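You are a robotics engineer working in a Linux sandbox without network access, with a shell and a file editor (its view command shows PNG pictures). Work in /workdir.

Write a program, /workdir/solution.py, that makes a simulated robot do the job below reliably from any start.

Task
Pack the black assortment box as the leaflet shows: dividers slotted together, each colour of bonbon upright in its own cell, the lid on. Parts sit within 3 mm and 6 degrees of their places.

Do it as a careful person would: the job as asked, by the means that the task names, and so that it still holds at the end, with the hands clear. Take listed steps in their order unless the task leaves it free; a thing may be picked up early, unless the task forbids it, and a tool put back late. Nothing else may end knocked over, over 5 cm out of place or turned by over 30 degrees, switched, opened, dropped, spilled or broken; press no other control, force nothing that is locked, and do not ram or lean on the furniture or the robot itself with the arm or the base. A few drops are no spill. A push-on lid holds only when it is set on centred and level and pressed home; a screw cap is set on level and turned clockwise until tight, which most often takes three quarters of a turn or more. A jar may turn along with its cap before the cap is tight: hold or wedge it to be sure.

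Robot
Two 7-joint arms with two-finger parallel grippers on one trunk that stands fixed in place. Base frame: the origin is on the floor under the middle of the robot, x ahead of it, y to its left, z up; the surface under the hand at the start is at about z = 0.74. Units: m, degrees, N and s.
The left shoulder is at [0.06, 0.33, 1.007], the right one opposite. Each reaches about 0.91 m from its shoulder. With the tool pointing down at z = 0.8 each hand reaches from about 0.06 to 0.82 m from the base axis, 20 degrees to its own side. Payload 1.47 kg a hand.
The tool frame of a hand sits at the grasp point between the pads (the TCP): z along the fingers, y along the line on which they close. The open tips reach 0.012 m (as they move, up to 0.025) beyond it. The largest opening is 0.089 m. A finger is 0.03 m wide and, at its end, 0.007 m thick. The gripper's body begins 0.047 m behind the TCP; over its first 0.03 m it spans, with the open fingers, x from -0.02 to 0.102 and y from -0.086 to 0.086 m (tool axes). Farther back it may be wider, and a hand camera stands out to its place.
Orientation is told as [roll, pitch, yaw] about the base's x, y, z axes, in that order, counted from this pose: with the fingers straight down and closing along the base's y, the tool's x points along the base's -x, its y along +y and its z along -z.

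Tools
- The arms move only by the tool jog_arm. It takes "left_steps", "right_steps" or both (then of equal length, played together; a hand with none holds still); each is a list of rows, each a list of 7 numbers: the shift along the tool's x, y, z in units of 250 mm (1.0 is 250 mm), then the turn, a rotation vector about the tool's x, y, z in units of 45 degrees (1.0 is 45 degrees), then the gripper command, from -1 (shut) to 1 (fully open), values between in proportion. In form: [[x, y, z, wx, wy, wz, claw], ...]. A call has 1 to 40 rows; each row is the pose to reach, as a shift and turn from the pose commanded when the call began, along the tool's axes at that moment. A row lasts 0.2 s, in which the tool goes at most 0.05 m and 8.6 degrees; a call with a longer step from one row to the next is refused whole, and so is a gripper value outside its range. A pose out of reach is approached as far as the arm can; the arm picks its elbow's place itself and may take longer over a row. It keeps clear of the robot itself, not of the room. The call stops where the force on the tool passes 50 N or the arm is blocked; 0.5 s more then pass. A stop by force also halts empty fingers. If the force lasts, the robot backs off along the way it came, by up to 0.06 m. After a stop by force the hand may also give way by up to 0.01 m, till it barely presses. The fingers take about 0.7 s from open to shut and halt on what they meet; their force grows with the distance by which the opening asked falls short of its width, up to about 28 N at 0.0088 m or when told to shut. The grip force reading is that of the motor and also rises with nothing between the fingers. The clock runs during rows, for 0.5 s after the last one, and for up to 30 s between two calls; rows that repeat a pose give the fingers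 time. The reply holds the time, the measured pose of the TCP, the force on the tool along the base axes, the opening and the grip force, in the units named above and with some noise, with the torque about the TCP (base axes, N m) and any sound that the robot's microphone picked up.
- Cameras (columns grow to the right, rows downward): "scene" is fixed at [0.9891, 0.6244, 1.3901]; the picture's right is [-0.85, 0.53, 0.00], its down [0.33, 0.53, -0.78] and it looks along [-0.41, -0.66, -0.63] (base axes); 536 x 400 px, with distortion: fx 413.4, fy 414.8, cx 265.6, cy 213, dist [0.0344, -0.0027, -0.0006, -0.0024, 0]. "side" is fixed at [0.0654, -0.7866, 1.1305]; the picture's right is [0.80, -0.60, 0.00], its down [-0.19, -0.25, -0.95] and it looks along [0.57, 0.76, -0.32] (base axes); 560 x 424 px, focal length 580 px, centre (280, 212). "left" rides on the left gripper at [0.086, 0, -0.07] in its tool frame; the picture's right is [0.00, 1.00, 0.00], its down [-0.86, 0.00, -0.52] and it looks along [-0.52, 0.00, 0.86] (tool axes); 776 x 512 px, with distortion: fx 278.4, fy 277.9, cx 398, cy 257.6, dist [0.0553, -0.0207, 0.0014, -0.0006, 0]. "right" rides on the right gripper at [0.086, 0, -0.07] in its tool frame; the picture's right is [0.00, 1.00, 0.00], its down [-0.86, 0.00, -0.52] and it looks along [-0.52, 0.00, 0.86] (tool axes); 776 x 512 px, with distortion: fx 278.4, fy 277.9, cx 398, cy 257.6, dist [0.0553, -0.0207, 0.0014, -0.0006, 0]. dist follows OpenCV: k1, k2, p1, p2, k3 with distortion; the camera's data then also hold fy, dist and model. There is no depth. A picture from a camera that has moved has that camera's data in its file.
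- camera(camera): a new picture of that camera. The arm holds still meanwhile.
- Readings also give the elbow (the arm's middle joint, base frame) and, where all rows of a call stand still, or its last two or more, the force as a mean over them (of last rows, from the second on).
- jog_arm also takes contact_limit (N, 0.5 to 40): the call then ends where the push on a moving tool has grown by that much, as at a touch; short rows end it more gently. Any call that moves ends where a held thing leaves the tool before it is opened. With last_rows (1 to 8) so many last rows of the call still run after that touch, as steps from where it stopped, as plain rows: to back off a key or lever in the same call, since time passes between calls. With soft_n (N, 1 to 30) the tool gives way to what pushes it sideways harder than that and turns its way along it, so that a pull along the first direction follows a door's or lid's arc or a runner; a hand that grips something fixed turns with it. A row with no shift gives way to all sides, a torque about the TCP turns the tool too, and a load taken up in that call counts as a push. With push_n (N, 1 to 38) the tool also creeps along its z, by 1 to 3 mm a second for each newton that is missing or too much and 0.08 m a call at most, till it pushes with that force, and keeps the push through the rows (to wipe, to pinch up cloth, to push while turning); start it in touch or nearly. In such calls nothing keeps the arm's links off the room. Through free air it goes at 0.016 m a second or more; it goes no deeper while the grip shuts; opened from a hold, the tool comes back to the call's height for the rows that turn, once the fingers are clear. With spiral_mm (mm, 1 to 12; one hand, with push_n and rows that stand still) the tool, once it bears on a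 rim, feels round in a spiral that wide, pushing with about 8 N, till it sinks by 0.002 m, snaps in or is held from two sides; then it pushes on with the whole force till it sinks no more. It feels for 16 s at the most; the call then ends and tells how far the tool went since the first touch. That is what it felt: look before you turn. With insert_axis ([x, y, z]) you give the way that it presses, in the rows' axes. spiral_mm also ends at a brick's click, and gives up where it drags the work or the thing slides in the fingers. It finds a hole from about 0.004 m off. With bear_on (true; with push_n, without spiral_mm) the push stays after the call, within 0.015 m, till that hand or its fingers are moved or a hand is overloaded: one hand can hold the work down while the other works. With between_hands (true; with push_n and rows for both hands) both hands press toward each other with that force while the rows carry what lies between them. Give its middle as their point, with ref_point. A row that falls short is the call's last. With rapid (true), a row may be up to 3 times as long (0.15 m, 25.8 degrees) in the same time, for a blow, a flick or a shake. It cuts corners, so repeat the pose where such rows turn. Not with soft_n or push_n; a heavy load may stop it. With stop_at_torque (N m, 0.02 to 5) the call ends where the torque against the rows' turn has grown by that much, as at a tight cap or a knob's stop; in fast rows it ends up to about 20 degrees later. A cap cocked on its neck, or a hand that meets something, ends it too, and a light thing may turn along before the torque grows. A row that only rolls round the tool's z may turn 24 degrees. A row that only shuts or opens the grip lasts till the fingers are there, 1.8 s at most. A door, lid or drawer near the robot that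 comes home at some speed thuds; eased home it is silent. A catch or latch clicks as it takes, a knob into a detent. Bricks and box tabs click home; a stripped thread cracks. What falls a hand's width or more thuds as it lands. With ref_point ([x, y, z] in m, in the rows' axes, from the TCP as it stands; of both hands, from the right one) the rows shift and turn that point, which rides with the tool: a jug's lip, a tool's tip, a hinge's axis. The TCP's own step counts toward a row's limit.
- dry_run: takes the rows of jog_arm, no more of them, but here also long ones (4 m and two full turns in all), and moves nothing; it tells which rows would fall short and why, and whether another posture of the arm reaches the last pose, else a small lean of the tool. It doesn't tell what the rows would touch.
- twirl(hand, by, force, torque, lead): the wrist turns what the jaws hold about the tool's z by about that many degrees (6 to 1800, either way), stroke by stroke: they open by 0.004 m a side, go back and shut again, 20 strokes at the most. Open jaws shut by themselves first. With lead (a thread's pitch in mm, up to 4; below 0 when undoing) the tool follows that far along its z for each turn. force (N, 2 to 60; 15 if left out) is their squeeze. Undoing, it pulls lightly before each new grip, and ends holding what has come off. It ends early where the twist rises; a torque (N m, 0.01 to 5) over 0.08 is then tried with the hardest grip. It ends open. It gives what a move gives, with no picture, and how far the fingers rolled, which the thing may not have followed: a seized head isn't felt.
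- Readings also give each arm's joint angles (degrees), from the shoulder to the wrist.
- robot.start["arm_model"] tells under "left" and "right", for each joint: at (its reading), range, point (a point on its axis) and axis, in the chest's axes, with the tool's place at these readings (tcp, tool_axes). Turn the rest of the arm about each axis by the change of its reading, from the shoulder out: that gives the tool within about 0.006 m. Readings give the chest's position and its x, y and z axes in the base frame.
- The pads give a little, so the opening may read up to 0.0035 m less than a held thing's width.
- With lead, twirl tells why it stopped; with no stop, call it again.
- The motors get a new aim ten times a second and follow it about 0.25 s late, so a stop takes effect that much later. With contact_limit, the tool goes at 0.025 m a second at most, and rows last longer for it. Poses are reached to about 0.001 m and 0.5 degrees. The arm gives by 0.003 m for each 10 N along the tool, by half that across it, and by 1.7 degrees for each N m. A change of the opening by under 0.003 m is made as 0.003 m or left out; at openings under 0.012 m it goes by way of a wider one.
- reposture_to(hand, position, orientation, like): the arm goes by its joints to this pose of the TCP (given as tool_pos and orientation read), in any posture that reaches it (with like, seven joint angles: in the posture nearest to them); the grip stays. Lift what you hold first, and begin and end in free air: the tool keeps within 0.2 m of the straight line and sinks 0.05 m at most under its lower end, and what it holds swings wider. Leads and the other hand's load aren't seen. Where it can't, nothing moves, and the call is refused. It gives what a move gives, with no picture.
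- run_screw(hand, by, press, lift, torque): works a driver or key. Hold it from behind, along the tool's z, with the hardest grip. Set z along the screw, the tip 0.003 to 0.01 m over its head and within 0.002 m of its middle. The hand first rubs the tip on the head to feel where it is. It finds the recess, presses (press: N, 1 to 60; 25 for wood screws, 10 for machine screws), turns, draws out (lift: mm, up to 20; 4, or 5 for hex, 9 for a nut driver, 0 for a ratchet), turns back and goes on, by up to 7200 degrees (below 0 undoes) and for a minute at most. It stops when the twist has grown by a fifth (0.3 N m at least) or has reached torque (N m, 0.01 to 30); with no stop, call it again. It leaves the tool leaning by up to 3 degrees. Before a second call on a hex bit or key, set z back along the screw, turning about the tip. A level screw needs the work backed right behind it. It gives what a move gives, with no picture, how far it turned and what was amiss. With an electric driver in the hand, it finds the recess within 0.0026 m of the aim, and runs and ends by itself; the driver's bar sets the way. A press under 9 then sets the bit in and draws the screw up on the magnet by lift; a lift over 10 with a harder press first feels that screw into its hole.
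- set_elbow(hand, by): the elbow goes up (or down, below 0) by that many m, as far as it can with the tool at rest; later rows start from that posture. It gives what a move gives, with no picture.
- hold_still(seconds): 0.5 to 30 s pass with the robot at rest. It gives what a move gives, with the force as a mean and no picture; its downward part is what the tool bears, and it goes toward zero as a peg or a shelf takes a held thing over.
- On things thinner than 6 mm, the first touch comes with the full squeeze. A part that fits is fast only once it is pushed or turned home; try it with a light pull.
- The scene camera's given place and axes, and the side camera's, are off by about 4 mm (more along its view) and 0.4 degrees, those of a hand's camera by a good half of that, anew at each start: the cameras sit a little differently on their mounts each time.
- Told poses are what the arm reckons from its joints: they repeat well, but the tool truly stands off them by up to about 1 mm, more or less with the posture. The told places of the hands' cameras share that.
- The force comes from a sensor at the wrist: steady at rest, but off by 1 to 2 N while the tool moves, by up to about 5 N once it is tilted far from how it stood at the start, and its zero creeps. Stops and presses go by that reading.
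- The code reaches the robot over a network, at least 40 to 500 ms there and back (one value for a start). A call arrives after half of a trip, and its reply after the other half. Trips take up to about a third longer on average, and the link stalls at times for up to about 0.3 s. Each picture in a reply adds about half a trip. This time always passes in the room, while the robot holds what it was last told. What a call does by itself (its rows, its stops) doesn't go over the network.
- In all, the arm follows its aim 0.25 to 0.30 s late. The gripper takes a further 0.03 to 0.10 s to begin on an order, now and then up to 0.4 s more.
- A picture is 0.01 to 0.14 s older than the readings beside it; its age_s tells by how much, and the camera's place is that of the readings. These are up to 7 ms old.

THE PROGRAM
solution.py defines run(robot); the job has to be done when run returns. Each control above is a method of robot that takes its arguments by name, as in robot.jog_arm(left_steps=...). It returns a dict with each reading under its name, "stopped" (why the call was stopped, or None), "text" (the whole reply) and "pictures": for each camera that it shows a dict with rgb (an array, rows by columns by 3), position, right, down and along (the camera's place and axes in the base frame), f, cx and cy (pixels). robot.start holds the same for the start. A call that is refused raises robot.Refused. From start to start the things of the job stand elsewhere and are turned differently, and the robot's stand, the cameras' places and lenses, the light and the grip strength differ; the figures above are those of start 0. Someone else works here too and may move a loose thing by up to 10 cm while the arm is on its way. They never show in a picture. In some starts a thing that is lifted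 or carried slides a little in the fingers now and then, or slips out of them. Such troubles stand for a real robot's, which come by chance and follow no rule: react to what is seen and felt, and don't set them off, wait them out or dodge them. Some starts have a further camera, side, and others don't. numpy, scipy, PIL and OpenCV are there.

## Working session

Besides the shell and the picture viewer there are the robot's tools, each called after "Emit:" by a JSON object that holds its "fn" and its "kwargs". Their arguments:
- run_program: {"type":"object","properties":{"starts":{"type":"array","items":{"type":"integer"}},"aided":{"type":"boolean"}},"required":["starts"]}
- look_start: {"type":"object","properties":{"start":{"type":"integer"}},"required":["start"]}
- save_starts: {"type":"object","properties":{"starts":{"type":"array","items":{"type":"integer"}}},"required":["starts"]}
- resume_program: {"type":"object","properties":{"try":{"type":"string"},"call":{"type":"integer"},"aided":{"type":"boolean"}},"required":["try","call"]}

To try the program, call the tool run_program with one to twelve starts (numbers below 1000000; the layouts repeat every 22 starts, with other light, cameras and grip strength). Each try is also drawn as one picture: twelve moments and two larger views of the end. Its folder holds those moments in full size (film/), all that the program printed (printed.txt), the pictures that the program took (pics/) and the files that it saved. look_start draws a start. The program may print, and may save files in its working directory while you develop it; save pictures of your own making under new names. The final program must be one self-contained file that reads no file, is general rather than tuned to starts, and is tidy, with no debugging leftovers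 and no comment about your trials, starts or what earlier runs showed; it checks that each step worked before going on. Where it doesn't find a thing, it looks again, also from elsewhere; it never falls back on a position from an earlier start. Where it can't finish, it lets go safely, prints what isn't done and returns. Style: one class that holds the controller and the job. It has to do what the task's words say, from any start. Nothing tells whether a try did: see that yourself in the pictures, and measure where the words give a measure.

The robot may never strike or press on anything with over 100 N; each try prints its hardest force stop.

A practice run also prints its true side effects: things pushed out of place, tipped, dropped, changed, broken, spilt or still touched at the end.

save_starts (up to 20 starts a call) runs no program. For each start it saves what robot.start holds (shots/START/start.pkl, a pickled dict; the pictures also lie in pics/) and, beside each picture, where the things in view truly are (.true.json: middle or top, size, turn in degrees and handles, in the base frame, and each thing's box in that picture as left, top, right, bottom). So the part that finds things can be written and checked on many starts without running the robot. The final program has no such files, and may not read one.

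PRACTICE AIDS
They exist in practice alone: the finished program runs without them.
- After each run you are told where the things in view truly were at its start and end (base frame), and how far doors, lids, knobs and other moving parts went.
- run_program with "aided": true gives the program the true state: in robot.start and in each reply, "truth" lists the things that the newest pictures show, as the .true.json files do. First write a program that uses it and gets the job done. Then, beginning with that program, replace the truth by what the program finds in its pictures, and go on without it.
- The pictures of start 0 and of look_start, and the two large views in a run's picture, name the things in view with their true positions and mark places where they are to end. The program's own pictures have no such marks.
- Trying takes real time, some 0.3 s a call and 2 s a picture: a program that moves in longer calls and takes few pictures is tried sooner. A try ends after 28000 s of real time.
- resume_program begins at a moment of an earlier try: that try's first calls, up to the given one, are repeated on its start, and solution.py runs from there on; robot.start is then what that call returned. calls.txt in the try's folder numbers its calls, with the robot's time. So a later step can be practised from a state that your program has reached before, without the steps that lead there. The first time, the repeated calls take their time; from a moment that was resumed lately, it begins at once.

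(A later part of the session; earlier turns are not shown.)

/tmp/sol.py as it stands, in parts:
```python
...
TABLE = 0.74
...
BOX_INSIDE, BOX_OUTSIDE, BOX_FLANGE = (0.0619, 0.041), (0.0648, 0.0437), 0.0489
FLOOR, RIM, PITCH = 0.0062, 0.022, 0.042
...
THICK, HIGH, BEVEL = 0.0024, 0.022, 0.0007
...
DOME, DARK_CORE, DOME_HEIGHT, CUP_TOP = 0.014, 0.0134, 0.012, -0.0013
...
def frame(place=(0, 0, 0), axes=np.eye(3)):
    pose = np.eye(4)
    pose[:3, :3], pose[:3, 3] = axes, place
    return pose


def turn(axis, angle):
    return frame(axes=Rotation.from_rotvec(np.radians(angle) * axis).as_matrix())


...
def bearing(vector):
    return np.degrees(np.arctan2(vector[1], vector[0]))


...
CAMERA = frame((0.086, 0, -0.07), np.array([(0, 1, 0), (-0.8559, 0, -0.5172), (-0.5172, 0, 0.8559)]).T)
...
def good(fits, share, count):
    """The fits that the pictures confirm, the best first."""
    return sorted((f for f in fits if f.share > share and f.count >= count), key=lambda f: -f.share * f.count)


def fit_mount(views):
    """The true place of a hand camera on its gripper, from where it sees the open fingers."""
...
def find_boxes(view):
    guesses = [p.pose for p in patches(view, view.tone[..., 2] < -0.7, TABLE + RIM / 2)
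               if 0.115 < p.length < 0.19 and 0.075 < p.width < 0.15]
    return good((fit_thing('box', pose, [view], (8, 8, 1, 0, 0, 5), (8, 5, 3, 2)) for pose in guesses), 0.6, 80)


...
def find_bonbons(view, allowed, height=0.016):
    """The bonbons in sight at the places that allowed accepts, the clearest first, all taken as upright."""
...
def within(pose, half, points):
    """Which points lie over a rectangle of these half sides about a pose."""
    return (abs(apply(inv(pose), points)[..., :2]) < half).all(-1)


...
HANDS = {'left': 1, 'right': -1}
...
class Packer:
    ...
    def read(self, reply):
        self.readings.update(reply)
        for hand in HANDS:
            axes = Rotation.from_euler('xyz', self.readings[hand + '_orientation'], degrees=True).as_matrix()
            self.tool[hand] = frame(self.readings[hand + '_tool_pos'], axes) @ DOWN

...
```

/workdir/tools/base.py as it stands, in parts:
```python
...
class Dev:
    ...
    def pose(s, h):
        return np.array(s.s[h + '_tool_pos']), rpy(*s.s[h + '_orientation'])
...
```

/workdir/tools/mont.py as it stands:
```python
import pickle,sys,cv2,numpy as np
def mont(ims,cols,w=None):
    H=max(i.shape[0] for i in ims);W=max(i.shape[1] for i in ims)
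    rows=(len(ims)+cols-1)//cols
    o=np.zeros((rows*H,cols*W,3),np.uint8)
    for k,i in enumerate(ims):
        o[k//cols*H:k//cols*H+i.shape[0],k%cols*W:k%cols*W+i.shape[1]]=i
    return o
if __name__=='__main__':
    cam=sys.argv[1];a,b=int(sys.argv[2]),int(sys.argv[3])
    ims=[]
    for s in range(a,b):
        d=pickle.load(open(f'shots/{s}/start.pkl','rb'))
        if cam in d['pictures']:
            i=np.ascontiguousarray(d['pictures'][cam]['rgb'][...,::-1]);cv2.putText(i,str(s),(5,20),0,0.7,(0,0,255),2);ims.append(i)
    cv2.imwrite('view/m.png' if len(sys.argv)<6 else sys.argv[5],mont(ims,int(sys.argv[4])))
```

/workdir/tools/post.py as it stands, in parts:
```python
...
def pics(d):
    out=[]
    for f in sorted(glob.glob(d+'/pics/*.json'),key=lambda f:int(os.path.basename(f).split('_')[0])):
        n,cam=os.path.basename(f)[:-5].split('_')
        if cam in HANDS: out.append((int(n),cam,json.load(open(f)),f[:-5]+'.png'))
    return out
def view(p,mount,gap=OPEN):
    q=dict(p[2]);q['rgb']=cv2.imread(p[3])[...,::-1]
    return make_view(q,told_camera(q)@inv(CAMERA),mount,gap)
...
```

```bash
cd /workdir && sed -n 640,935p solution.py
```

```text
        return norm(local, axis=1) - DOME
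    length, width, height = BLOCKS[thing.name]
    level = (abs(local[:, :2]) - (length, width)).max(1)
    if thing.name == 'box':
        level = np.maximum(level, -0.003 - level)
    return np.maximum(level, abs(local[:, 2] - height / 2) - height / 2)


# The leaflet: each part with its seat in the frame of the box, whose x runs to the right and y to the back.

CELLS = {name: frame((column * PITCH, row * PITCH, FLOOR + DOME_HEIGHT))
         for row, names in [(0.5, ('cherry', 'lime', 'lemon')), (-0.5, ('coconut', 'apricot', 'espresso'))]
         for column, name in zip((-1, 0, 1), names)}
STEPS = [('long divider', frame(FLOOR * Z)),
         *(('short divider', frame((side * PITCH / 2, 0, FLOOR)) @ turn(Z, 90)) for side in (-1, 1)),
         *CELLS.items(),
         ('lid', frame(LID_SEAT * Z))]


# The robot

HANDS = {'left': 1, 'right': -1}
SHOULDERS = {hand: np.array((0.06, 0.33 * side, 1.007)) for hand, side in HANDS.items()}
DOWN = turn(Y, 180)
ARM, WRIST_BACK, WRIST_SIDE = 0.6488, 0.247, 0.076
EASY_JOINTS = [35, -20, -35, 125, -15, 70, 0]
TRAVEL_HEIGHT = TABLE + 0.064
HOVER = 0.05
HOPELESS = 40

# Rounds of places from which both hands look over the table: forward, sideways, height, yaw and tilt.
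ROUNDS = [[(0.50, 0.26, 0.98, 0, 0), (0.54, 0.24, 0.98, 0, 26), (0.65, 0.33, 1.01, 0, 26)],
          [(0.42, 0.16, 0.95, 0, 10), (0.52, 0.14, 0.95, 0, 20), (0.60, 0.20, 0.97, 0, 26)],
          [(0.42, 0.42, 0.95, 0, 10), (0.52, 0.45, 0.95, 0, 20), (0.62, 0.42, 0.97, 0, 26)]]

BODY_POINTS = np.array([(x, s * y, z) for s in (-1, 0, 1) for x, y, z in [
    (-0.02, 0.07, -0.05), (0.02, 0.07, -0.05), (0.06, 0.03, -0.047), (0.102, 0.03, -0.047), (0.11, 0.03, -0.1),
    (-0.04, 0.04, -0.09), (-0.065, 0.04, -0.13), (0.05, 0.05, -0.15), (-0.05, 0.05, -0.22), (0.05, 0.05, -0.22)]])


def finger_points(gap):
    """Points on the outside of the fingers, in the tool frame."""
    sections = [(0.012, 0, 0), (0.012, 0.007, 0), (0.0155, 0, 0.004), (0.0155, 0.007, 0.004),
                (0.016, 0.014, 0.02), (0.02, 0.028, 0.045)]
    return np.array([(s * x, t * (gap / 2 + y), tip_depth(gap) - z)
                     for x, y, z in sections for s in (-1, 0, 1) for t in (-1, 1)])


def load_points(load):
    """Points round a held thing, in the tool frame."""
    across = np.linspace(-1, 1, 5)
    return apply(load.held, np.array(list(product(across, across, (0, 1)))) * BLOCKS.get(load.name, DOME))


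def pointing(place, yaw, tilt=0.0):
    """A tool pose: fingers down, turned by yaw, then tilted so that the camera's side rises."""
    return frame(place) @ turn(Z, yaw) @ turn(Y, tilt) @ DOWN


def raised(pose, by):
    return frame(by * Z) @ pose


def with_tips_at(tool, gap, height):
    """A tool pose, raised or lowered until the fingers' lowest point is at this height."""
    return raised(tool, height - apply(tool, finger_points(gap))[:, 2].min())


def posture(hand, tool):
    """The reach that is left at a tool pose, the wrist's twist there and the bearing of the arm."""
    arm = tool[:3, 3] - WRIST_BACK * tool[:3, 2] - SHOULDERS[hand]
    x, y, z = arm @ tool[:3, :3]
    return Record(spare=ARM - np.hypot(z, np.hypot(x, y) - WRIST_SIDE), twist=bearing((x, y)), bearing=bearing(arm))


def nearer_hand(place):
    return 'left' if place[1] > -0.02 else 'right'


def shortfall(value, wanted):
    """0 where a value is as large as wanted, 1 where it is zero, and steeply more below that."""
    return max(0.0, 1 - value / wanted) ** 2 + 100 * max(0.0, -value / wanted)


# Grips. Each has the tool's pose in the thing's frame, the openings to come with and to ask for, and
# the width that is then held. A thing held in a makeshift grip can't go into the box just so.

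def grip_at(tips, wide, tight, width, cost, hands=tuple(HANDS), makeshift=False):
    return Record(pose=tips @ frame(-tip_depth(width) * Z), wide=wide, tight=tight, width=width,
                  cost=cost, hands=hands, makeshift=makeshift)


def lid_grips():
    """The bow, across its width or else from end to end."""
    return [grip_at(pointing((0, 0, LID_TOP + 0.003 + lift), yaw, tilt), wide, 0.0, width, cost + tilt / 30)
            for yaws, wide, width, cost in [((0, 180), 0.042, 0.018, 0), ((90, 270), 0.075, 0.052, 0.5)]
            for yaw in yaws for tilt in range(0, 45, 4) for lift in [0.012 * np.sin(np.radians(tilt))]]


def face_grips(name):
    """A divider's upper half; a short one beside its middle, where the long one will cross it."""
    offsets = (-0.0195, 0.0195) if name == 'short divider' else (0.0,)
    return [grip_at(pointing((x, 0, HIGH - 0.011 + 0.008 * np.sin(np.radians(abs(tilt)))), yaw, tilt),
                    0.02, 0.0, THICK, abs(tilt) / 30 + 0.5 * (x * (90 - yaw) < 0))
            for x in offsets for yaw in (0, 180) for tilt in (-12, -6, 0, 6, 12, 18)]


def edge_grips(divider):
    """A lying divider, lightly by its long edges: near an end for handing it over, or else just to move it."""
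    down = -np.sign(divider.pose[2, 1]) * Y
    costs = {0.018: 0, 0.03: 0, 0: 1} if divider.name == 'short divider' else {0.037: 0, 0.05: 0, 0.018: 1, 0: 1}
    middle = THICK / 2 * down + HIGH / 2 * Z
    return [grip_at(frame(middle + way * x * X, np.c_[np.cross(side * Z, down), side * Z, down]),
                    0.028, 0.019, HIGH, cost, (hand,), True)
            for hand, side in HANDS.items() for x, cost in costs.items() for way in (-1, 1)]


def bonbon_grips(bonbon):
    """Gently round the middle; a toppled one from as far as may be to its top, so that the wrist can right it.

    The steep tilts reach farther, and serve to move an upright one to a better spot.
    """
    def round_middle(tool, cost, makeshift):
        return grip_at(tool @ frame(0.003 * Z), 0.044, 0.025, 2 * DOME, cost, makeshift=makeshift)

    if lean(bonbon.pose) < 38:
        return [round_middle(pointing((0, 0, 0), yaw, tilt) @ frame(0.005 * far * X), abs(tilt) / 30 + 8 * far, far)
                for yaw in range(0, 360, 15) for tilt in (-16, -8, 0, 8, 16, 24, 34, 44) for far in [tilt > 24]]
    place, top = bonbon.pose[:3, 3], bearing(bonbon.pose[:, 2])
    return [round_middle(inv(bonbon.pose) @ pointing(place, top + yaw, tilt), np.sqrt(abs(tilt - best) / 6), True)
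            for yaw, best in [(0, 50), (180, -20)] for tilt in range(-20, 51, 7)]


def grips_for(thing):
    if thing.name in DIVIDERS:
        return face_grips(thing.name) if lean(thing.pose) < 42 else edge_grips(thing)
    return lid_grips() if thing.name == 'lid' else bonbon_grips(thing)


class Packer:
    """Drives the robot through the leaflet's steps."""

    def __init__(self, robot):
        self.robot = robot
        self.readings, self.tool = {}, {}
        self.read(robot.start)
        self.aim = dict(self.tool)
        self.gap = dict.fromkeys(HANDS, OPEN)
        self.mount, self.wood = dict.fromkeys(HANDS, CAMERA), dict.fromkeys(HANDS)
        self.told = {hand: inv(self.tool[hand]) @ told_camera(robot.start['pictures'][hand]) for hand in HANDS}
        self.box = self.to_tall = self.to_low = None
        self.sightings, self.last_seen, self.bad_grips = [], {}, []
        self.loads, self.done = {}, []

    # Moving

    def read(self, reply):
        self.readings.update(reply)
        for hand in HANDS:
            axes = Rotation.from_euler('xyz', self.readings[hand + '_orientation'], degrees=True).as_matrix()
            self.tool[hand] = frame(self.readings[hand + '_tool_pos'], axes) @ DOWN

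    def path(self, hand, goal, step=0.045, start=None):
        """Poses on the straight way to a goal, turning the way that the wrist allows."""
        start = self.aim[hand] if start is None else start
        yaw = wrap(bearing(goal[:, 1]) - bearing(start[:, 1]))
        if abs(yaw) > 5 or apart(start, goal) > 0.15:
            now, then = posture(hand, start), posture(hand, goal)
            twist = HANDS[hand] * self.readings[hand + '_joint angles'][6]
            expected = then.twist - twist + wrap(then.bearing - now.bearing)
            yaw = expected + wrap(yaw - expected)
        rest = Rotation.from_matrix((inv(start) @ turn(Z, -yaw) @ goal)[:3, :3]).as_rotvec(degrees=True)
        count = int(max(apart(start, goal) / step, (abs(yaw) + norm(rest)) / 8)) + 1
        return [frame(start[:3, 3] + share * (goal - start)[:3, 3],
                      (turn(Z, share * yaw) @ start @ turn(unit(rest), share * norm(rest)))[:3, :3])
                for share in np.arange(1, count + 1) / count]

    def jog(self, paths, **options):
        """Plays a list of poses for each hand named; False if the arm was stopped or fell short.

        Rows count from the pose last commanded. That pose is kept in self.aim and drawn toward
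        the measured one, which averages out the joints' friction.
        """
        count, before = max(map(len, paths.values())), dict(self.aim)
        for first in range(0, count, 40):
            steps = {}
            for hand, poses in paths.items():
                part = (poses + poses[-1:] * count)[first:min(first + 40, count)]
                steps[hand + '_steps'] = [
                    [*map(float, move[:3, 3] / 0.25),
                     *map(float, Rotation.from_matrix(move[:3, :3]).as_rotvec(degrees=True) / 45),
                     float(2 * self.gap[hand] / OPEN - 1)] for move in inv(self.aim[hand]) @ part]
                self.aim[hand] = part[-1]
            self.read(self.robot.jog_arm(**steps, **options))
            if self.readings['stopped'] or any(apart(self.aim[hand], self.tool[hand]) > 0.02 for hand in paths):
                break
        arrived = not self.readings['stopped']
        for hand in paths:
            error = inv(self.aim[hand]) @ self.tool[hand]
            twist = Rotation.from_matrix(error[:3, :3]).as_rotvec(degrees=True)
            touching = norm(self.readings[hand + '_wrist_force']) > 2.5 and norm(error[:3, 3]) < 0.012
            if self.readings['stopped'] or (not touching and (norm(error[:3, 3]) > 0.003 or norm(twist) > 1.5)):
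                self.aim[hand], arrived = self.tool[hand], False
            elif not touching and apart(before[hand], self.aim[hand]) > 0.002:
                self.aim[hand] = self.aim[hand] @ frame(0.3 * error[:3, 3]) @ turn(twist, 0.3)
        return arrived

    def move(self, hand, goal, step=0.045, **options):
        return self.jog({hand: self.path(hand, goal, step)}, **options)

    def settle(self, hand, goal, tolerance):
        """Takes out what the joints' friction left of the way to a goal; False if the hand can't get there."""
        for _ in range(4):
            error = (goal - self.tool[hand])[:3, 3]
            if (abs(error) < tolerance).all() or self.readings['stopped']:
                break
            self.move(hand, frame(0.6 * error) @ self.aim[hand] if norm(error) < 0.0015 else goal, contact_limit=5)
        return apart(goal, self.tool[hand]) < 0.0025

    def set_gap(self, hand, gap):
        self.gap[hand] = gap
        self.jog({hand: [self.aim[hand]]})

    def skirt(self, hand, start, goal):
        """A way that stays within reach and keeps the hand and its load clear of the leaflet.

        The arm strays most from its way while it turns, so where room is short the hand first
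        draws straight back, or last comes straight forward.
        """
        def straight(a, b):
            return [] if a is b else [a] + self.path(hand, b, 0.03, a)

        def way_by(a, b):
            across = [a] + self.path(hand, b, 0.04, a)
            poses = straight(start, a) + across + straight(b, goal)
            least, turning = (min(self.room(pose, outline) for pose in part) for part in (poses, across))
            cost = (2 * shortfall(least, 0.05) + shortfall(turning, 0.07) + 0.005 * len(poses)
                    + shortfall(min(posture(hand, pose).spare for pose in poses), 0.015))
            return Record(poses=poses + [goal], cost=cost)

        outline = np.r_[BODY_POINTS, load_points(self.loads[hand])] if hand in self.loads else BODY_POINTS
        shifts = [frame((-back, aside, 0)) for back in (0.07, 0.14) for aside in (-0.05, 0, 0.05)]
        ways = [way_by(a, b) for shift in shifts for a, b in product((start, shift @ start), (goal, shift @ goal))]
        return min(ways, key=lambda way: way.cost).poses

    def glide(self, hand, goal):
        """Goes up, over everything on the table and round the leaflet, and down to a pose."""
        hanging = 0.0 if hand not in self.loads else 0.04 if self.loads[hand].name == 'lid' else 0.012

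        def above(pose):
            lowest = apply(pose, np.r_[finger_points(self.gap[hand]), BODY_POINTS])[:, 2].min()
            return raised(pose, max(0.0, TRAVEL_HEIGHT + hanging - lowest))

        start = self.aim[hand]
        if norm((goal - start)[:2, 3]) < 0.02 and goal[:3, 0] @ start[:3, 0] > 0.97:
            arrived = self.move(hand, goal, 0.02)
        else:
            way = self.path(hand, above(start), 0.016)
            way += [above(pose) for pose in self.skirt(hand, above(start), above(goal))]
            way += self.path(hand, goal, 0.02, way[-1])
            arrived = self.jog({hand: [frame((a + (b - a) * k / count)[:3, 3], b[:3, :3])
                                       for a, b in zip([start] + way, way)
                                       for count in [int(apart(a, b) / 0.047) + 1] for k in range(1, count + 1)]})
        nearly = not self.readings['stopped'] and apart(goal, self.tool[hand]) < 0.03
        return arrived or (nearly and self.move(hand, goal, 0.02))

    def travel(self, hand, goal):
        """Glides to a pose; where the arm falls short, it tries once more from an easy posture."""
        if self.glide(hand, goal):
            return True
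        if self.readings['stopped']:
            return False
        self.rest(hand)
        return self.glide(hand, goal)

    def twist_of(self, hand):
        return abs(np.subtract(self.readings[hand + '_joint angles'], EASY_JOINTS))

    def unwind(self, hand, place):
        """Brings an arm that has got twisted, or has fallen short of a place, there in its easy posture."""
        if self.twist_of(hand).max() > 55 or norm(self.tool[hand][:3, 3] - place) > 0.03:
            if self.tool[hand][2, 3] < 0.9:
                self.move(hand, raised(self.tool[hand], 0.1))
            with suppress(self.robot.Refused):
                self.read(self.robot.reposture_to(hand=hand, position=list(place), orientation=[0, 0, 180],
                                                  like=EASY_JOINTS))
            self.aim[hand] = self.tool[hand]

    def rest(self, hand):
        home = (0.38, 0.46 * HANDS[hand], 0.98)
        if apart(self.tool[hand], frame(home)) > 0.03:
            self.glide(hand, pointing(home, 180))
        self.unwind(hand, home)

    def park(self, but=None):
        """Rests the hands; one that is needed next only if its shoulder has got twisted."""
```

```bash
cd /workdir && sed -n 1010,1523p solution.py
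```

```text
        return Record(pose=box.pose, seen=True)

    def is_table(self, points):
        return read_map(self.to_tall, points) > 0

    def is_open_table(self, points):
        return self.is_table(points) & ~within(self.box, BOX_OUTSIDE, points)

    def notice(self, view):
        """Notes the loose things that a view shows, and returns them."""
        things = [thing for thing in find_dividers(view) + find_lids(view) + find_bonbons(view, self.is_open_table)
                  if self.is_open_table(thing.pose[:3, 3]) and not self.is_upturned(thing)]
        for thing in things:
            same = self.sightings_of(thing)
            thing.range = apart(view.camera, thing.pose)
            nearest = min([thing] + same, key=lambda seen: seen.range - 0.05 * (seen is thing))
            self.forget(*same)
            self.sightings.append(changed(nearest, votes=thing.share ** 3 + sum(old.votes for old in same)))
        return things

    def is_upturned(self, thing):
        """Whether what looks like the espresso is the brown cup of another bonbon that is known to lie there."""
        return thing.name == 'espresso' and any(seen.name != thing.name and apart(seen.pose, thing.pose) < 0.012
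                                                for seen in self.obstacles())

    def remember(self, thing):
        """Notes a thing that has been studied closely, so that no mere glance overrules it."""
        self.forget(*self.sightings_of(thing))
        self.sightings.append(changed(thing, range=0.0, votes=20.0))

    def sightings_of(self, thing):
        return [seen for seen in self.sightings if is_same(seen, thing)]

    def forget(self, *things):
        self.sightings = [seen for seen in self.sightings if all(seen is not thing for thing in things)]

    def obstacles(self):
        """The box, what is in it, and the loose things that were seen clearly."""
        packed = [Record(name=name, pose=self.box @ seat) for name, seat in [('box', frame())] + self.done]
        return packed + [seen for seen in self.sightings if seen.votes > 0.5]

    def search(self, name, place):
        """Looks from two sides for a thing that has fallen, or has been moved, near a place."""
        views = [self.look_down(nearer_hand(place), place + (shift, shift, 0), 0.23) for shift in (-0.035, 0.035)]
        if not self.refit_box(views[1]).seen:
            self.find_box(views)
        self.go_through(name, views)

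    def go_through(self, name, views):
        """Notes what views of one hand show, and a thing of this name that a fall has made hard to know."""
        known = self.obstacles()
        for view in views:
            self.notice(view)
        if name in DIVIDERS:
            dividers = [thing for thing in known if thing.name in DIVIDERS]
            for divider in find_fallen(name, views, dividers, self.is_table):
                heights = [seen.pose[2, 3] - divider.pose[2, 3] for seen in self.sightings_of(divider) if seen.hidden]
                if lean(divider.pose) > 10 or not any(abs(height) < 0.003 for height in heights):
                    self.remember(divider)
        elif name == 'lid':
            for lid in find_fallen_lid(views):
                self.remember(lid)
        else:
            # On its head any bonbon shows only its brown cup, and passes for a further espresso.
            for seen in self.obstacles():
                if seen.name == 'espresso' != name and all(apart(seen.pose, old.pose) > 0.02 for old in known):
                    seen.name, seen.votes = name, 0.7

    def search_box(self, name):
        """Looks for a bonbon that has fallen on the dividers or into a cell; from a cell it is lifted out."""
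        for shift in (0, -0.003, 0.003, 0, -0.005, 0.005, -0.002, 0.002):
            view = self.look_down(nearer_hand(self.box[:3, 3]), self.box[:3, 3], 0.2)
            box, height = self.refit_box(view).pose, FLOOR + HIGH + DOME_HEIGHT
            for bonbon in find_bonbons(view, lambda points: within(box, BOX_OUTSIDE, points), height):
                in_cell = any(within(box @ seat, 0.011, bonbon.pose[:3, 3]) for seat in CELLS.values())
                if bonbon.name == name and (bonbon.pose[2, 3] > TABLE + height - 0.009 or not in_cell):
                    place = on_level(view, project(view, bonbon.pose[:3, 3]), TABLE + height)[0]
                    self.remember(changed(bonbon, pose=frame(place)))
            seat = find_filled([box @ CELLS[other] for other in CELLS if other not in dict(self.done)], view)
            if seat is not None and not self.surest(name, 0.6):
                self.lift_out(name, seat[:3, 3], shift)
            if seat is None or self.surest(name, 0.6):
                return

    def surest(self, name, votes):
        return max((seen for seen in self.sightings if seen.name == name and seen.votes > votes),
                   key=lambda seen: seen.votes, default=None)

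    def locate(self, name):
        """The surest sighting of a thing; without one, looks where it was last and then all over the table."""
        if not self.surest(name, 0.6) and name in self.last_seen and name in FLAVOURS:
            self.search_box(name)
        if not self.surest(name, 0.6) and name in self.last_seen:
            self.search(name, self.last_seen[name])
        for stations, votes in zip(ROUNDS, (0.6, 0.6, 0.0)):
            if not self.surest(name, votes):
                self.park()
                for views in self.survey(stations).values():
                    self.go_through(name, views)
        thing = self.surest(name, 0.0)
        if not thing:
            raise RuntimeError(f'the {name} was not found')
        return thing

    # Planning

    def room(self, tool, outline=BODY_POINTS):
        """How far the hand's outline is from the leaflet, which leans back, and from other big things."""
        points = apply(tool, outline)
        return read_map(self.to_tall, points - 0.3 * (points[:, 2:] - TABLE) * X).min() - MAP_CELL

    def strain(self, hand, tool):
        """The cost of a tool pose for an arm: reach, twist and room."""
        low, high = posture(hand, tool), posture(hand, tool @ frame(-HOVER * Z))
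        return (3 * shortfall(min(low.spare, high.spare) - 0.003, 0.025) + 2 * shortfall(165 - abs(low.twist), 70)
                + 4 * shortfall(self.room(tool) - 0.002, 0.04) - 1.5 * min(low.spare, 0.15)
                + shortfall(apply(tool, BODY_POINTS)[:, 2].min() - TABLE - 0.03, 0.025))

    def crowding(self, thing, grip):
        """The cost of the hand coming near other things in a grip, or of trying a failed grip again."""
        tool = thing.pose @ grip.pose
        fingers, body = apply(tool, finger_points(grip.wide)), apply(tool, BODY_POINTS)
        others = [other for other in self.obstacles() if not is_same(other, thing)]
        nearest = min(distance_to(other, np.r_[fingers, body]).min() for other in others)
        failures = [cost for bad, cost in self.bad_grips
                    if apart(tool, bad) < 0.008 and (tool[:3, :3] * bad[:3, :3]).sum() > 2.8]
        low = np.maximum(read_map(self.to_low, fingers), fingers[:, 2] - TABLE - 0.014)
        return (5 * (1 - min(nearest, 0.016) / 0.016) ** 2 + 4 * (1 - low / 0.014).clip(0).mean()
                + 2 * shortfall(fingers[:, 2].min() - TABLE + 0.004, 0.01)
                + 2 * ((low == 0) & (fingers[:, 2] < TABLE + 0.003)).any()
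                + (np.degrees(tool[2, 1]) / 5) ** 2 * (thing.name in FLAVOURS) + sum(failures))

    def plan(self, thing, grips, places):
        """The cheapest hand, grip and place in the box for a thing."""
        plans = [Record(name=thing.name, hand=hand, grip=grip, cost=cost + self.strain(hand, thing.pose @ grip.pose))
                 for grip in grips for cost in [grip.cost + self.crowding(thing, grip)] for hand in grip.hands]
        best = None
        for plan in sorted(plans, key=lambda plan: plan.cost):
            if best and plan.cost > best.cost + 0.3:
                break
            if not plan.grip.makeshift:
                cost, plan.place = min(((self.strain(plan.hand, self.box @ place @ plan.grip.pose), place)
                                        for place in places), key=lambda pair: pair[0])
                plan.cost += cost
            best = plan if not best or plan.cost < best.cost else best
        return best

    # Taking and letting go

    def fetch(self, name, places):
        """Finds a thing and gets it into a hand so that it can go to one of the places."""
        for _ in range(20):
            thing = self.locate(name)
            plan = self.plan(thing, grips_for(thing), places)
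            if plan.cost > HOPELESS:
                self.forget(thing)
                if name == 'lid':
                    self.draw_nearer(thing)
                continue
            self.last_seen[name] = thing.pose[:3, 3]
            self.park(but=plan.hand)
            load = self.take(thing, plan)
            if load and load.grip.makeshift:
                load = self.hand_over(load, places) if name in DIVIDERS else None
                if not load:
                    self.start_afresh(name, plan.hand)
            if load:
                return load
        raise RuntimeError(f'the {name} could not be gripped')

    def draw_nearer(self, lid):
        """Sets shut fingers lightly on the near edge of a lid whose bow is out of reach, and slides it this way."""
        middle = lid.pose[:3, 3]
        hand = nearer_hand(middle)
        out = unit((middle - SHOULDERS[hand]) * (1, 1, 0))
        to_edge = 1 / max(abs(out @ lid.pose[:3, :2]) / np.subtract(BLOCKS['lid'][:2], 0.02))
        tips = pointing(middle - to_edge * out, bearing(out) + 180, 55)
        tool = with_tips_at(tips @ frame(-tip_depth(0) * Z), 0, middle[2] + LID_TOP)
        if self.strain(hand, tool) > HOPELESS:
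            return
        self.park(but=hand)
        self.gap[hand] = 0.0
        if self.travel(hand, raised(tool, 0.015)):
            self.move(hand, raised(tool, -0.006), 0.002, contact_limit=2)
            self.move(hand, raised(self.aim[hand], -0.001))
            self.move(hand, frame(-0.06 * out) @ self.aim[hand], 0.005)
        self.move(hand, raised(self.aim[hand], 0.03), 0.01)
        self.gap[hand] = OPEN / 2
        self.last_seen['lid'] = middle - 0.06 * out

    def take(self, thing, plan, in_sight=1.0):
        """Studies a thing from above and again with the fingers round it, then grips it. Returns the load."""
        hand, grip = plan.hand, plan.grip
        self.gap[hand] = grip.wide
        if not self.travel(hand, thing.pose @ grip.pose @ frame(-HOVER * Z)):
            self.bad_grips.append((thing.pose @ grip.pose, 3.0))
            return None
        self.bad_grips.append((thing.pose @ grip.pose, 0.4))
        view = self.look(hand)
        seen = self.confirm(thing, view, in_sight)
        if not seen:
            return None
        if self.crowding(seen, grip) > self.crowding(thing, grip) + 2:
            self.remember(seen)
            return None
        goal = seen.pose @ grip.pose @ frame(-0.005 * (grip.width == HIGH) * Z)
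        near = self.path(hand, goal @ frame(-0.032 * Z), 0.01)
        reached = self.jog({hand: near + self.path(hand, goal, 0.005, near[-1])}, contact_limit=4)
        seen = self.study(seen, [view, self.look(hand)], grip)
        if seen.share < 0.55 * in_sight:
            self.forget(*self.sightings_of(thing))
        elif not lean_alike(seen.pose, thing.pose):
            self.remember(seen)
        elif reached and self.close_on(hand, seen.pose @ grip.pose, grip):
            self.forget(*self.sightings_of(seen))
            self.loads[hand] = changed(plan, held=self.squared(inv(self.tool[hand]) @ seen.pose, grip))
            return self.loads[hand]
        else:
            self.remember(seen)
            self.bad_grips += [(seen.pose @ grip.pose @ turn(Z, flip), 3.0) for flip in (0, 180)]
        self.let_go(hand, grip.wide)
        return None

    def confirm(self, thing, view, in_sight):
        """The thing as a close view shows it, if it is still where it was thought to be."""
        near = [other for other in self.notice(view) if is_same(other, thing, 0.015)]
        seen = refine(thing, [view], (8, 5, 3, 2))
        if thing.name in FLAVOURS:
            seen = near[0] if near else best_stance(seen, [view])
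            known = near or lean(seen.pose) > 100 or has_its_colour(seen, view)
            if known and seen.share > 0.55 and apart(seen.pose, thing.pose) < 0.015:
                return shifted(thing, seen)
        elif seen.share > 0.65 * in_sight and seen.doubt[0] < 0.0022 and apart(seen.pose, thing.pose) < 0.012:
            return seen
        self.forget(*self.sightings_of(thing))
        if near:
            self.remember(near[0])
        return None

    @staticmethod
    def study(thing, views, grip):
        """The thing as two close views show it; a bonbon keeps its axes unless it leans otherwise than thought."""
        if thing.name in FLAVOURS:
            seen = best_stance(thing, views)
            return shifted(thing, seen) if lean_alike(seen.pose, thing.pose) else seen
        seen = refine(thing, views)
        seen.share = max(seen.share, refine(seen, views[-1:]).share)
        return right_way_up(seen, views) if grip.width == HIGH else seen

    def close_on(self, hand, goal, grip):
        """Centres the fingers and closes them; True if they then hold the thing's width.

        Round a lying divider the tips bear lightly on the table, or they would ride up on its thin edges.
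        """
        if grip.width == HIGH:
            self.settle(hand, goal @ frame(-0.004 * Z), 0.001)
            self.move(hand, goal @ frame(0.002 * Z), 0.0008, contact_limit=1.5)
            self.move(hand, self.aim[hand] @ frame(0.0012 * Z))
        elif not self.settle(hand, goal, 0.001):
            return False
        self.set_gap(hand, grip.tight)
        return self.holding(hand, grip)

    def holding(self, hand, grip):
        gap = self.readings[hand + '_finger_gap']
        return max(grip.tight + 0.0008, grip.width - 0.004) < gap < grip.width + 0.003

    @staticmethod
    def squared(held, grip):
        """A pose in the hand once the fingers have centred the thing and squared it up."""
        meant = inv(grip.pose)
        change = Rotation.from_matrix(held[:3, :3] @ meant[:3, :3].T).as_rotvec(degrees=True)
        return frame((held[0, 3], meant[1, 3], held[2, 3]), (turn(Y, change[1]) @ meant)[:3, :3])

    def hand_over(self, load, places):
        """Passes a divider that is held by its edges to the other hand, which takes it by its faces."""
        giver, side = load.hand, HANDS[load.hand]
        taker = next(hand for hand in HANDS if hand != giver)
        self.move(giver, self.aim[giver] @ frame(-0.012 * Z), 0.004)
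        meeting = frame((0.46, 0.015 * side, TABLE + 0.12)) @ turn(X, -45 * side) @ pointing((0, 0, 0), 180)
        grips = [changed(grip, hands=(taker,)) for grip in face_grips(load.name)
                 for tool in [meeting @ load.held @ grip.pose]
                 if tool[0, 0] > 0.98 and abs(tool[0, 3] - meeting[0, 3]) > 0.03]
        if not (grips and self.holding(giver, load.grip) and self.travel(giver, meeting)
                and self.holding(giver, load.grip)):
            return None
        thing = Record(name=load.name, pose=self.tool[giver] @ load.held, hidden=0.0)
        passed = self.take(thing, self.plan(thing, grips, places), in_sight=0.55)
        self.forget(*self.sightings_of(thing))
        if passed:
            self.let_go(giver, 0.034)
        self.rest(giver if passed else taker)
        return passed

    def let_go(self, hand, gap):
        self.loads.pop(hand, None)
        self.set_gap(hand, gap)
        self.move(hand, self.aim[hand] @ frame(-0.045 * Z), 0.015)

    def set_down(self, load):
        """Puts a held thing on a free spot of the table: upright, or on its side where the wrist can't right it."""
        def cost(tool):
            angle = lean(tool @ load.held)
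            return self.strain(hand, tool) + (angle if angle < 40 else 48 + abs(angle - 90)) / 8 - lean(tool) / 100

        hand, spots = load.hand, table_grid(0.02).reshape(-1, 3)
        free = np.min([read_map(self.to_low, spots)] + [distance_to(thing, spots) for thing in self.obstacles()], 0)
        spot = spots[np.argmax(free.clip(0, 0.09) - 0.15 * norm(spots - (0.48, self.tool[hand][1, 3], TABLE), axis=1))]
        origin = spot + 0.016 * (load.name in FLAVOURS) * Z
        tools = [pointing((0, 0, 0), yaw, tilt) for yaw in range(0, 360, 30) for tilt in range(-20, 55, 5)]
        goal = min((frame(origin - (tool @ load.held)[:3, 3]) @ tool for tool in tools), key=cost)
        if self.travel(hand, raised(goal, 0.015)):
            self.move(hand, raised(goal, -0.006), 0.0015, contact_limit=2)

    def empty(self, hand):
        """Sets down what a hand still holds and opens it."""
        load = self.loads.get(hand)
        if load and self.holding(hand, load.grip):
            self.set_down(load)
        if load:
            self.let_go(hand, load.grip.wide)

    def start_afresh(self, name, hand):
        """After a slip or a failed try: frees the hand and looks for the thing where it was last."""
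        self.empty(hand)
        self.last_seen[name] = self.tool[hand][:3, 3]
        self.search(name, self.last_seen[name])

    # Putting things into the box

    def carry(self, load, height):
        """Brings a load over its place and sees how it lies in the hand. Returns the box's pose, or None."""
        hand = load.hand
        if not self.travel(hand, self.over(self.box, load, height)) or not self.holding(hand, load.grip):
            return None
        view = self.look(hand)
        if load.name not in FLAVOURS:
            slack = (3, 2, 2, 2, 2, 1) if load.name == 'lid' else (3, 0.3, 0.7, 0, 0, 0.3)
            held = fit_thing(load.name, load.held, [changed(view, camera=self.mount[hand])], slack, (12, 6, 3, 2))
            load.held = held.pose if held.share > 0.6 else load.held
        box = self.refit_box(view)
        return box.pose if box.seen or load.name == 'lid' else None

    @staticmethod
    def over(box, load, height):
        """The tool pose that holds a load at this height over its place."""
        return raised(box @ load.place, height) @ inv(load.held)

    def slide_home(self, load, shifts, force):
        """Lowers a divider or the lid into its seat, a little to one side wherever it meets the rim."""
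        hand = load.hand
        for shift in shifts:
            box = self.carry(load, 0.034)
            if box is None:
                return False
            aim = frame((box @ load.place)[:3, :3] @ (*shift, 0) / 1000) @ box
            self.move(hand, self.over(aim, load, 0.021), 0.005)
            self.move(hand, self.over(aim, load, -0.005), 0.0015, contact_limit=3)
            if (self.tool[hand] - self.over(aim, load, 0))[2, 3] < 0.012:
                self.move(hand, raised(self.aim[hand], -0.014), 0.002, contact_limit=force)
                if (self.tool[hand] - self.over(aim, load, 0))[2, 3] < 0.007:
                    self.let_go(hand, load.grip.width + 0.012)
                    return self.is_seated(load)
        return False

    def is_seated(self, load):
        """Whether the top of a divider or of the lid is where it belongs, seen from one side or else the other."""
        for aside in sorted(apply(self.box @ load.place, [-0.03 * Y, 0.03 * Y]), key=norm):
            view = self.look_down(load.hand, aside, 0.2)
            if load.name == 'lid':
                seat, slack = self.box @ load.place, (2, 2, 3, 1, 2, 2)
            else:
                seat, slack = self.refit_box(view).pose @ load.place, (0.7, 0.7, 3, 0, 3, 1)
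            seen = fit_thing(load.name, seat, [view], slack, hidden=HIGH)
            if seen.share > 0.65 and abs(seen.pose - seat)[:3, 3].max() < 0.004 and lean(seen.pose) < 5:
                return True
        return False

    def drop_in(self, load):
        """Lets a bonbon go with the finger tips just over the dividers, as no cell has room for them."""
        hand = load.hand
        box = self.carry(load, 0.036)
        if box is None:
            return False
        goal = with_tips_at(self.over(box, load, 0), load.grip.width, box[2, 3] + FLOOR + HIGH + 0.0018)
        self.move(hand, goal, 0.004, contact_limit=4)
        if not self.settle(hand, goal, (0.0005, 0.0005, 0.001)) or not self.holding(hand, load.grip):
            return False
        self.let_go(hand, 0.03)
        return self.centre(hand, load.name)

    def centre(self, hand, name):
        """Looks down into a bonbon's cell and pushes it to the middle; True once it is seen upright there."""
        misses = 0
        for pushes in range(7):
            view = self.look_down(hand, (self.box @ CELLS[name])[:3, 3] - 0.012 * misses * X, 0.18)
            seat = self.refit_box(view).pose @ CELLS[name]
            offset = offset_in_cell(name, seat, view)
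            if offset is None:
                misses += 1
            elif norm(offset) < 0.0016 + 0.00015 * pushes:
                return True
            else:
                hand = self.nudge(seat[:3, 3], offset)
            if misses == 3:
                break
        return False

    def straddle(self, place, way, gap):
        """Sets a hand's fingers along a way about a place in a cell, just over the dividers.

        Returns the hand, the pose meant for it and whether it got there.
        """
        tips = place[2] - DOME_HEIGHT + HIGH + 0.0012
        hand, tool = min(((hand, with_tips_at(pointing(place, bearing(way) + side), gap, tips))
                          for hand in HANDS for side in (-90, 90)), key=lambda pair: self.strain(*pair))
        self.park(but=hand)
        self.gap[hand] = gap
        there = self.travel(hand, raised(tool, 0.015)) and self.move(hand, tool, 0.003, contact_limit=3)
        return hand, tool, there and self.settle(hand, tool, 0.0006)

    def nudge(self, middle, offset):
        """Pushes a bonbon back by its offset with one finger tip. Returns the hand used."""
        hand, _, there = self.straddle(middle + offset, offset, 0.026)
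        if there:
            self.move(hand, frame(-offset - 0.0053 * unit(offset)) @ self.aim[hand], 0.001, contact_limit=3)
        self.move(hand, frame(0.02 * Z + 0.004 * unit(offset)) @ self.aim[hand], 0.005)
        return hand

    def lift_out(self, name, middle, shift):
        """Takes a bonbon from a cell to the table.

        One finger pushes it to the wall and works its way down behind it. Then the hand rolls, so
        that this finger gets under the bonbon's middle while the other stays over the low rim.
        """
        def way():
            return (low - self.aim[hand])[:3, 3]

        out = self.box[:3, 1] * np.sign((middle - self.box[:3, 3]) @ self.box[:3, 1])
        grip = grip_at(pointing((0, 0, 0.002), 0), 0.034, 0.03, 2 * DOME, 0)
        hand, tool, there = self.straddle(middle + shift * out, out, grip.wide)
        low = frame((0.0063 - shift) * out + (RIM - FLOOR - HIGH - 0.0004) * Z) @ tool
        for back in (0.007, 0.004, 0.003):
            if there and way()[2] < -0.002:
                self.move(hand, frame((way() @ out + 0.0065) * out) @ self.aim[hand], 0.0015, contact_limit=3)
                self.move(hand, frame(np.clip(way() @ out, -back, 0) * out) @ self.aim[hand], 0.002)
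                self.move(hand, raised(self.aim[hand], way()[2]), 0.001, contact_limit=3)
        if there and way()[2] >= -0.002:
            tips = frame(middle + 0.005 * out + 0.002 * Z, (turn(np.cross(out, Z), 10) @ tool)[:3, :3])
            self.gap[hand] = grip.tight
            self.move(hand, tips @ frame(-tip_depth(grip.tight) * Z), 0.001, contact_limit=3)
            while grip.tight > 0.022 and self.squeeze(hand) < 2:
                grip.tight -= 0.003
                self.set_gap(hand, grip.tight)
            grip.width = self.readings[hand + '_finger_gap']
        if self.holding(hand, grip):
            self.loads[hand] = Record(name=name, hand=hand, grip=grip, held=inv(grip.pose))
            self.move(hand, raised(self.aim[hand], 0.025), 0.004)
            self.start_afresh(name, hand)
        else:
            self.let_go(hand, grip.wide)

    def squeeze(self, hand):
        """The force with which both fingers press on a thing."""
        return self.readings[hand + '_grasp_force'] - abs(self.readings[hand + '_wrist_force'] @ self.tool[hand][:3, 1])

    def check_cells(self):
        """One look at all the cells, and a closer one wherever it leaves a doubt. A fallen lid comes off first."""
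        if apart(self.locate('lid').pose, self.box) < 0.12:
            self.start_afresh('lid', self.fetch('lid', [frame(), turn(Z, 180)]).hand)
        view = self.look_down('left', self.box[:3, 3], 0.18)
        box = self.refit_box(view).pose
        for name, seat in CELLS.items():
            offset = offset_in_cell(name, box @ seat, view)
            if (offset is None or norm(offset) > 0.0019) and not self.centre('left', name):
                raise RuntimeError(f'the {name} no longer stands in the middle of its cell')

    def put(self, name, seat):
        """One step of the leaflet, tried afresh until the part is seen in its seat."""
        yaws = range(0, 360, 30 if name in FLAVOURS else 180)
        for _ in range(6):
            if name == 'lid':
                self.check_cells()
            load = self.fetch(name, [seat @ turn(Z, yaw) for yaw in yaws])
            if name in FLAVOURS:
                placed = self.drop_in(load)
            elif name in DIVIDERS:
                placed = self.slide_home(load, [(0, 0), (1.1, 0), (-1.1, 0), (2.4, 0), (-2.4, 0)], 6)
            else:
                placed = self.slide_home(load, [(0, 0), (1.5, 1.5), (-1.5, -1.5), (1.5, -1.5), (-1.5, 1.5)], 16)
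            if placed:
                return
            self.start_afresh(name, load.hand)
            if name in FLAVOURS and not self.surest(name, 0.6) and self.centre(load.hand, name):
                return
        raise RuntimeError(f'the {name} would not go into its place')

    def pack(self):
        """Follows the leaflet; where a step can't be finished, lets go and tells what is left."""
        try:
            self.get_bearings()
            for name, seat in STEPS:
                self.put(name, seat)
                self.done.append((name, seat))
        except (RuntimeError, self.robot.Refused) as trouble:
            print(f'Stopped: {trouble}. Not done: ' + ', '.join(name for name, _ in STEPS[len(self.done):]) + '.')
        if self.to_tall is not None:
            for hand in HANDS:
                self.empty(hand)
            self.park()


def run(robot):
    Packer(robot).pack()
```

```bash
cd /workdir && ls tools; cat tools/post.py; cat tools/ev.py
```

```text
base.py
boxfit.py
chk.py
col.py
devwrap.py
dims.py
dims2.py
ed.py
eng.py
ev.py
ev.sh
final_046.py
final_047.py
final_051.py
final_053.py
final_054.py
fing.py
ins.py
joint.npy
joint.py
leaf.py
leafshift.py
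lg.sh
mont.py
ov.py
post.py
rv.py
show.py
summ.py
summ2.py
t1.py
t2.py
t3.py
t4.py
x_drop.py
x_farbonbon.py
x_farlid.py
x_lid.py
# offline look at an unlogged try: searches (slips / moved things) and the cell offsets in the last check
import json,sys
exec(open('/workdir/tools/rv.py').read())
def pics(d):
    out=[]
    for f in sorted(glob.glob(d+'/pics/*.json'),key=lambda f:int(os.path.basename(f).split('_')[0])):
        n,cam=os.path.basename(f)[:-5].split('_')
        if cam in HANDS: out.append((int(n),cam,json.load(open(f)),f[:-5]+'.png'))
    return out
def view(p,mount,gap=OPEN):
    q=dict(p[2]);q['rgb']=cv2.imread(p[3])[...,::-1]
    return make_view(q,told_camera(q)@inv(CAMERA),mount,gap)
if __name__=='__main__':
  for d in sorted(glob.glob(f'/workdir/runs/{sys.argv[1]}_*')):
    P=pics(d)
    s=[(p[0],p[1][0],np.round(p[2]['position'][:2],2).tolist()) for p in P[8:] if abs(p[2]['position'][2]-0.97)<0.003 and p[2]['along'][2]<-0.85]
    mount=fit_mount([view(p,CAMERA) for p in P[:8] if p[1]=='left'])
    box=good((b for p in P[:8] if p[1]=='left' for b in find_boxes(view(p,mount))),0,0)
    box=frame((*box[0].pose[:2,3],TABLE))@turn(Z,bearing(box[0].pose[:,0])%180-180)
    res=None
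    for p in P[::-1]:
        if p[1]=='left' and abs(p[2]['position'][2]-0.92)<0.003 and norm(np.array(p[2]['position'][:2])-box[:2,3])<0.008:
            v=view(p,mount,0.03);b=fit_thing('box',box,[v],(2.5,2.5,.8,0,0,.8),(7,4,2,2)).pose
            res=[(n[:3],offset_in_cell(n,b@c,v)) for n,c in CELLS.items()];break
    print(os.path.basename(d),'searches',s)
    print('    ',p[0],' '.join(n+('None' if o is None else '[%.1f %.1f]'%tuple(o[:2]*1e3)) for n,o in res))
# montage of the pictures round each search of a run: ev.py RUN start...
exec(open('/workdir/tools/post.py').read().split("if __name__")[0])
ims=[]
for st in sys.argv[2:]:
    P=pics(f'/workdir/runs/{sys.argv[1]}_start{st}')
    k=[i for i,p in enumerate(P) if i>=8 and abs(p[2]['position'][2]-0.97)<0.003 and p[2]['along'][2]<-0.85]
    for i in k[::2]:
        for p in P[i-3:i+2]:
            im=cv2.resize(cv2.imread(p[3])[:440,88:688],(320,235),interpolation=cv2.INTER_AREA);cv2.putText(im,f'{st}:{p[0]}{p[1][0]}',(3,16),0,0.55,(0,0,255),2);ims.append(im)
cv2.imwrite('/tmp/ev.png',mont(ims,5))
```

```bash
cd /workdir && cat tools/rv.py; cat > /tmp/r169.py <<'E'
exec(open('/workdir/tools/post.py').read().split("if __name__")[0])
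P=pics('/workdir/runs/054_start169')
mount={h:fit_mount([view(p,CAMERA) for p in P[:8] if p[1]==h]) for h in HANDS}
box=good((b for p in P[:8] if p[1]=='right' for b in find_boxes(view(p,mount['right']))),0,0)
box=frame((*box[0].pose[:2,3],TABLE))@turn(Z,bearing(box[0].pose[:,0])%180-180)
print(box[:3,3])
for p in P:
    if p[0]<115: continue
    v=view(p,mount[p[1]],0.044)
    op=lambda pts: ~within(box,BOX_OUTSIDE,pts)
    a=[(b.name,np.round(b.pose[:3,3],4),round(b.share,2),b.count,bool(op(b.pose[:3,3]))) for b in find_bonbons(v,op) if b.name=='cherry']
    c=[(b.name,np.round(b.pose[:3,3],4),round(b.share,2),b.count) for b in find_bonbons(v,lambda pts:within(box,BOX_OUTSIDE,pts),FLOOR+HIGH+DOME_HEIGHT) if b.name=='cherry']
    print(p[0],p[1],np.round(p[2]['position'],3),'table',a,'box',c)
E
python3 /tmp/r169.py
```

```text
import sys,pickle,glob,os
sys.path.insert(0,'/workdir/tools')
exec(open('/workdir/src/vision.py').read()+open('/workdir/src/control.py').read())
from mont import mont
np.set_printoptions(precision=4,suppress=True,linewidth=200)
def rundir(k): return glob.glob(f'/workdir/runs/{int(k):03d}_*')[0] if isinstance(k,int) else '/workdir/runs/'+k
def loadrun(k):
    d=rundir(k);D=pickle.load(open(d+'/views.pkl','rb'));D['dir']=d
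    fs=[f for f in sorted(glob.glob(d+'/pics/*.png'),key=lambda f:int(os.path.basename(f).split('_')[0])) if not os.path.basename(f).startswith('000')]
    for m,f in zip(D['views'][::-1],fs[::-1]): m['file']=f
    return D
def getview(D,m):
    if isinstance(m,int): m=[v for v in D['views'] if v['n']==m][0]
    p=dict(m['pic']);p['rgb']=cv2.imread(m['file'])[...,::-1]
    v=make_view(p,m['tool'],D['mount'][m['hand']],m['gap']);v.meta=m;v.rgb=p['rgb'];v.mount=D['mount'][m['hand']];return v
def overlay(v,P,crop=None,sc=2,im=None,col=(0,255,0)):
    if im is None: im=cv2.resize(np.ascontiguousarray(v.rgb[...,::-1]),None,fx=sc,fy=sc,interpolation=cv2.INTER_CUBIC)
    for u,w in project(v,P): cv2.circle(im,(int(round((u+.5)*sc-.5)),int(round((w+.5)*sc-.5))),1,col,-1)
    return im if crop is None else im[crop[1]*sc:crop[3]*sc,crop[0]*sc:crop[2]*sc]
def mapimg(D):
    im=np.zeros(D['to_tall'].shape+(3,),np.uint8)+200;im[D['to_low']==0]=(120,120,120);im[D['to_tall']==0]=(0,0,160)
    for s in D['sightings']:
        c=((s.pose[:2,3]-AREA[0])/MAP_CELL).round().astype(int);cv2.circle(im,(int(c[1]),int(c[0])),3,(0,160,0) if s.name in FLAVOURS else (200,0,0),-1)
    return np.ascontiguousarray(im[::-1,::-1])
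[ 0.6529 -0.0389  0.74  ]
115 right [ 0.575 -0.109  0.97 ] table [('cherry', array([ 0.6162, -0.1026,  0.7719]), np.float64(0.69), np.int64(22), False)] box [('cherry', array([ 0.6144, -0.1028,  0.7785]), np.float64(0.7), np.int64(33))]
117 right [ 0.646 -0.039  0.97 ] table [('cherry', array([ 0.6156, -0.1028,  0.7729]), np.float64(0.8), np.int64(36), False)] box [('cherry', array([ 0.617 , -0.0994,  0.7815]), np.float64(0.72), np.int64(38))]
119 right [0.674 0.001 0.92 ] table [] box []
121 right [0.662 0.    0.92 ] table [] box []
123 right [0.65  0.001 0.92 ] table [] box [('cherry', array([ 0.6172, -0.0979,  0.78  ]), np.float64(0.7), np.int64(28))]
126 right [ 0.653 -0.04   0.94 ] table [] box []
128 right [ 0.576 -0.109  0.97 ] table [] box [('cherry', array([ 0.6141, -0.103 ,  0.7796]), np.float64(0.67), np.int64(30))]
130 right [ 0.646 -0.039  0.97 ] table [] box [('cherry', array([ 0.6168, -0.1004,  0.7788]), np.float64(0.7), np.int64(33))]
134 left [0.586 0.263 1.051] table [] box []
135 right [ 0.584 -0.26   1.051] table [] box [('cherry', array([ 0.6157, -0.1029,  0.7781]), np.float64(0.66), np.int64(31))]
137 left [0.587 0.241 1.081] table [] box [('cherry', array([ 0.6168, -0.0952,  0.7808]), np.float64(0.77), np.int64(44))]
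138 right [ 0.585 -0.239  1.08 ] table [] box [('cherry', array([ 0.6159, -0.1029,  0.7781]), np.float64(0.64), np.int64(29))]
140 left [0.696 0.33  1.112] table [] box []
141 right [ 0.695 -0.328  1.11 ] table [] box [('cherry', array([ 0.6181, -0.1029,  0.7777]), np.float64(0.67), np.int64(33))]
146 left [0.493 0.163 1.035] table [] box []
147 right [ 0.491 -0.159  1.034] table [] box []
149 left [0.576 0.141 1.046] table [] box [('cherry', array([ 0.6165, -0.0965,  0.7807]), np.float64(0.78), np.int64(43))]
150 right [ 0.575 -0.14   1.045] table [] box [('cherry', array([ 0.6152, -0.1026,  0.7797]), np.float64(0.8), np.int64(37))]
153 left [0.646 0.201 1.071] table [] box [('cherry', array([ 0.6176, -0.0977,  0.7786]), np.float64(0.7), np.int64(40))]
154 right [ 0.645 -0.2    1.071] table [('cherry', array([ 0.6152, -0.0978,  0.7624]), np.float64(0.71), np.int64(32), False)] box [('cherry', array([ 0.6167, -0.1021,  0.7756]), np.float64(0.78), np.int64(35))]
158 left [0.492 0.421 1.035] table [] box []
159 right [ 0.491 -0.419  1.034] table [] box []
162 left [0.576 0.452 1.046] table [] box []
163 right [ 0.574 -0.45   1.046] table [] box []
165 left [0.666 0.422 1.072] table [] box []
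166 right [ 0.664 -0.419  1.07 ] table [] box [('cherry', array([ 0.6186, -0.1054,  0.7781]), np.float64(0.67), np.int64(37))]
```

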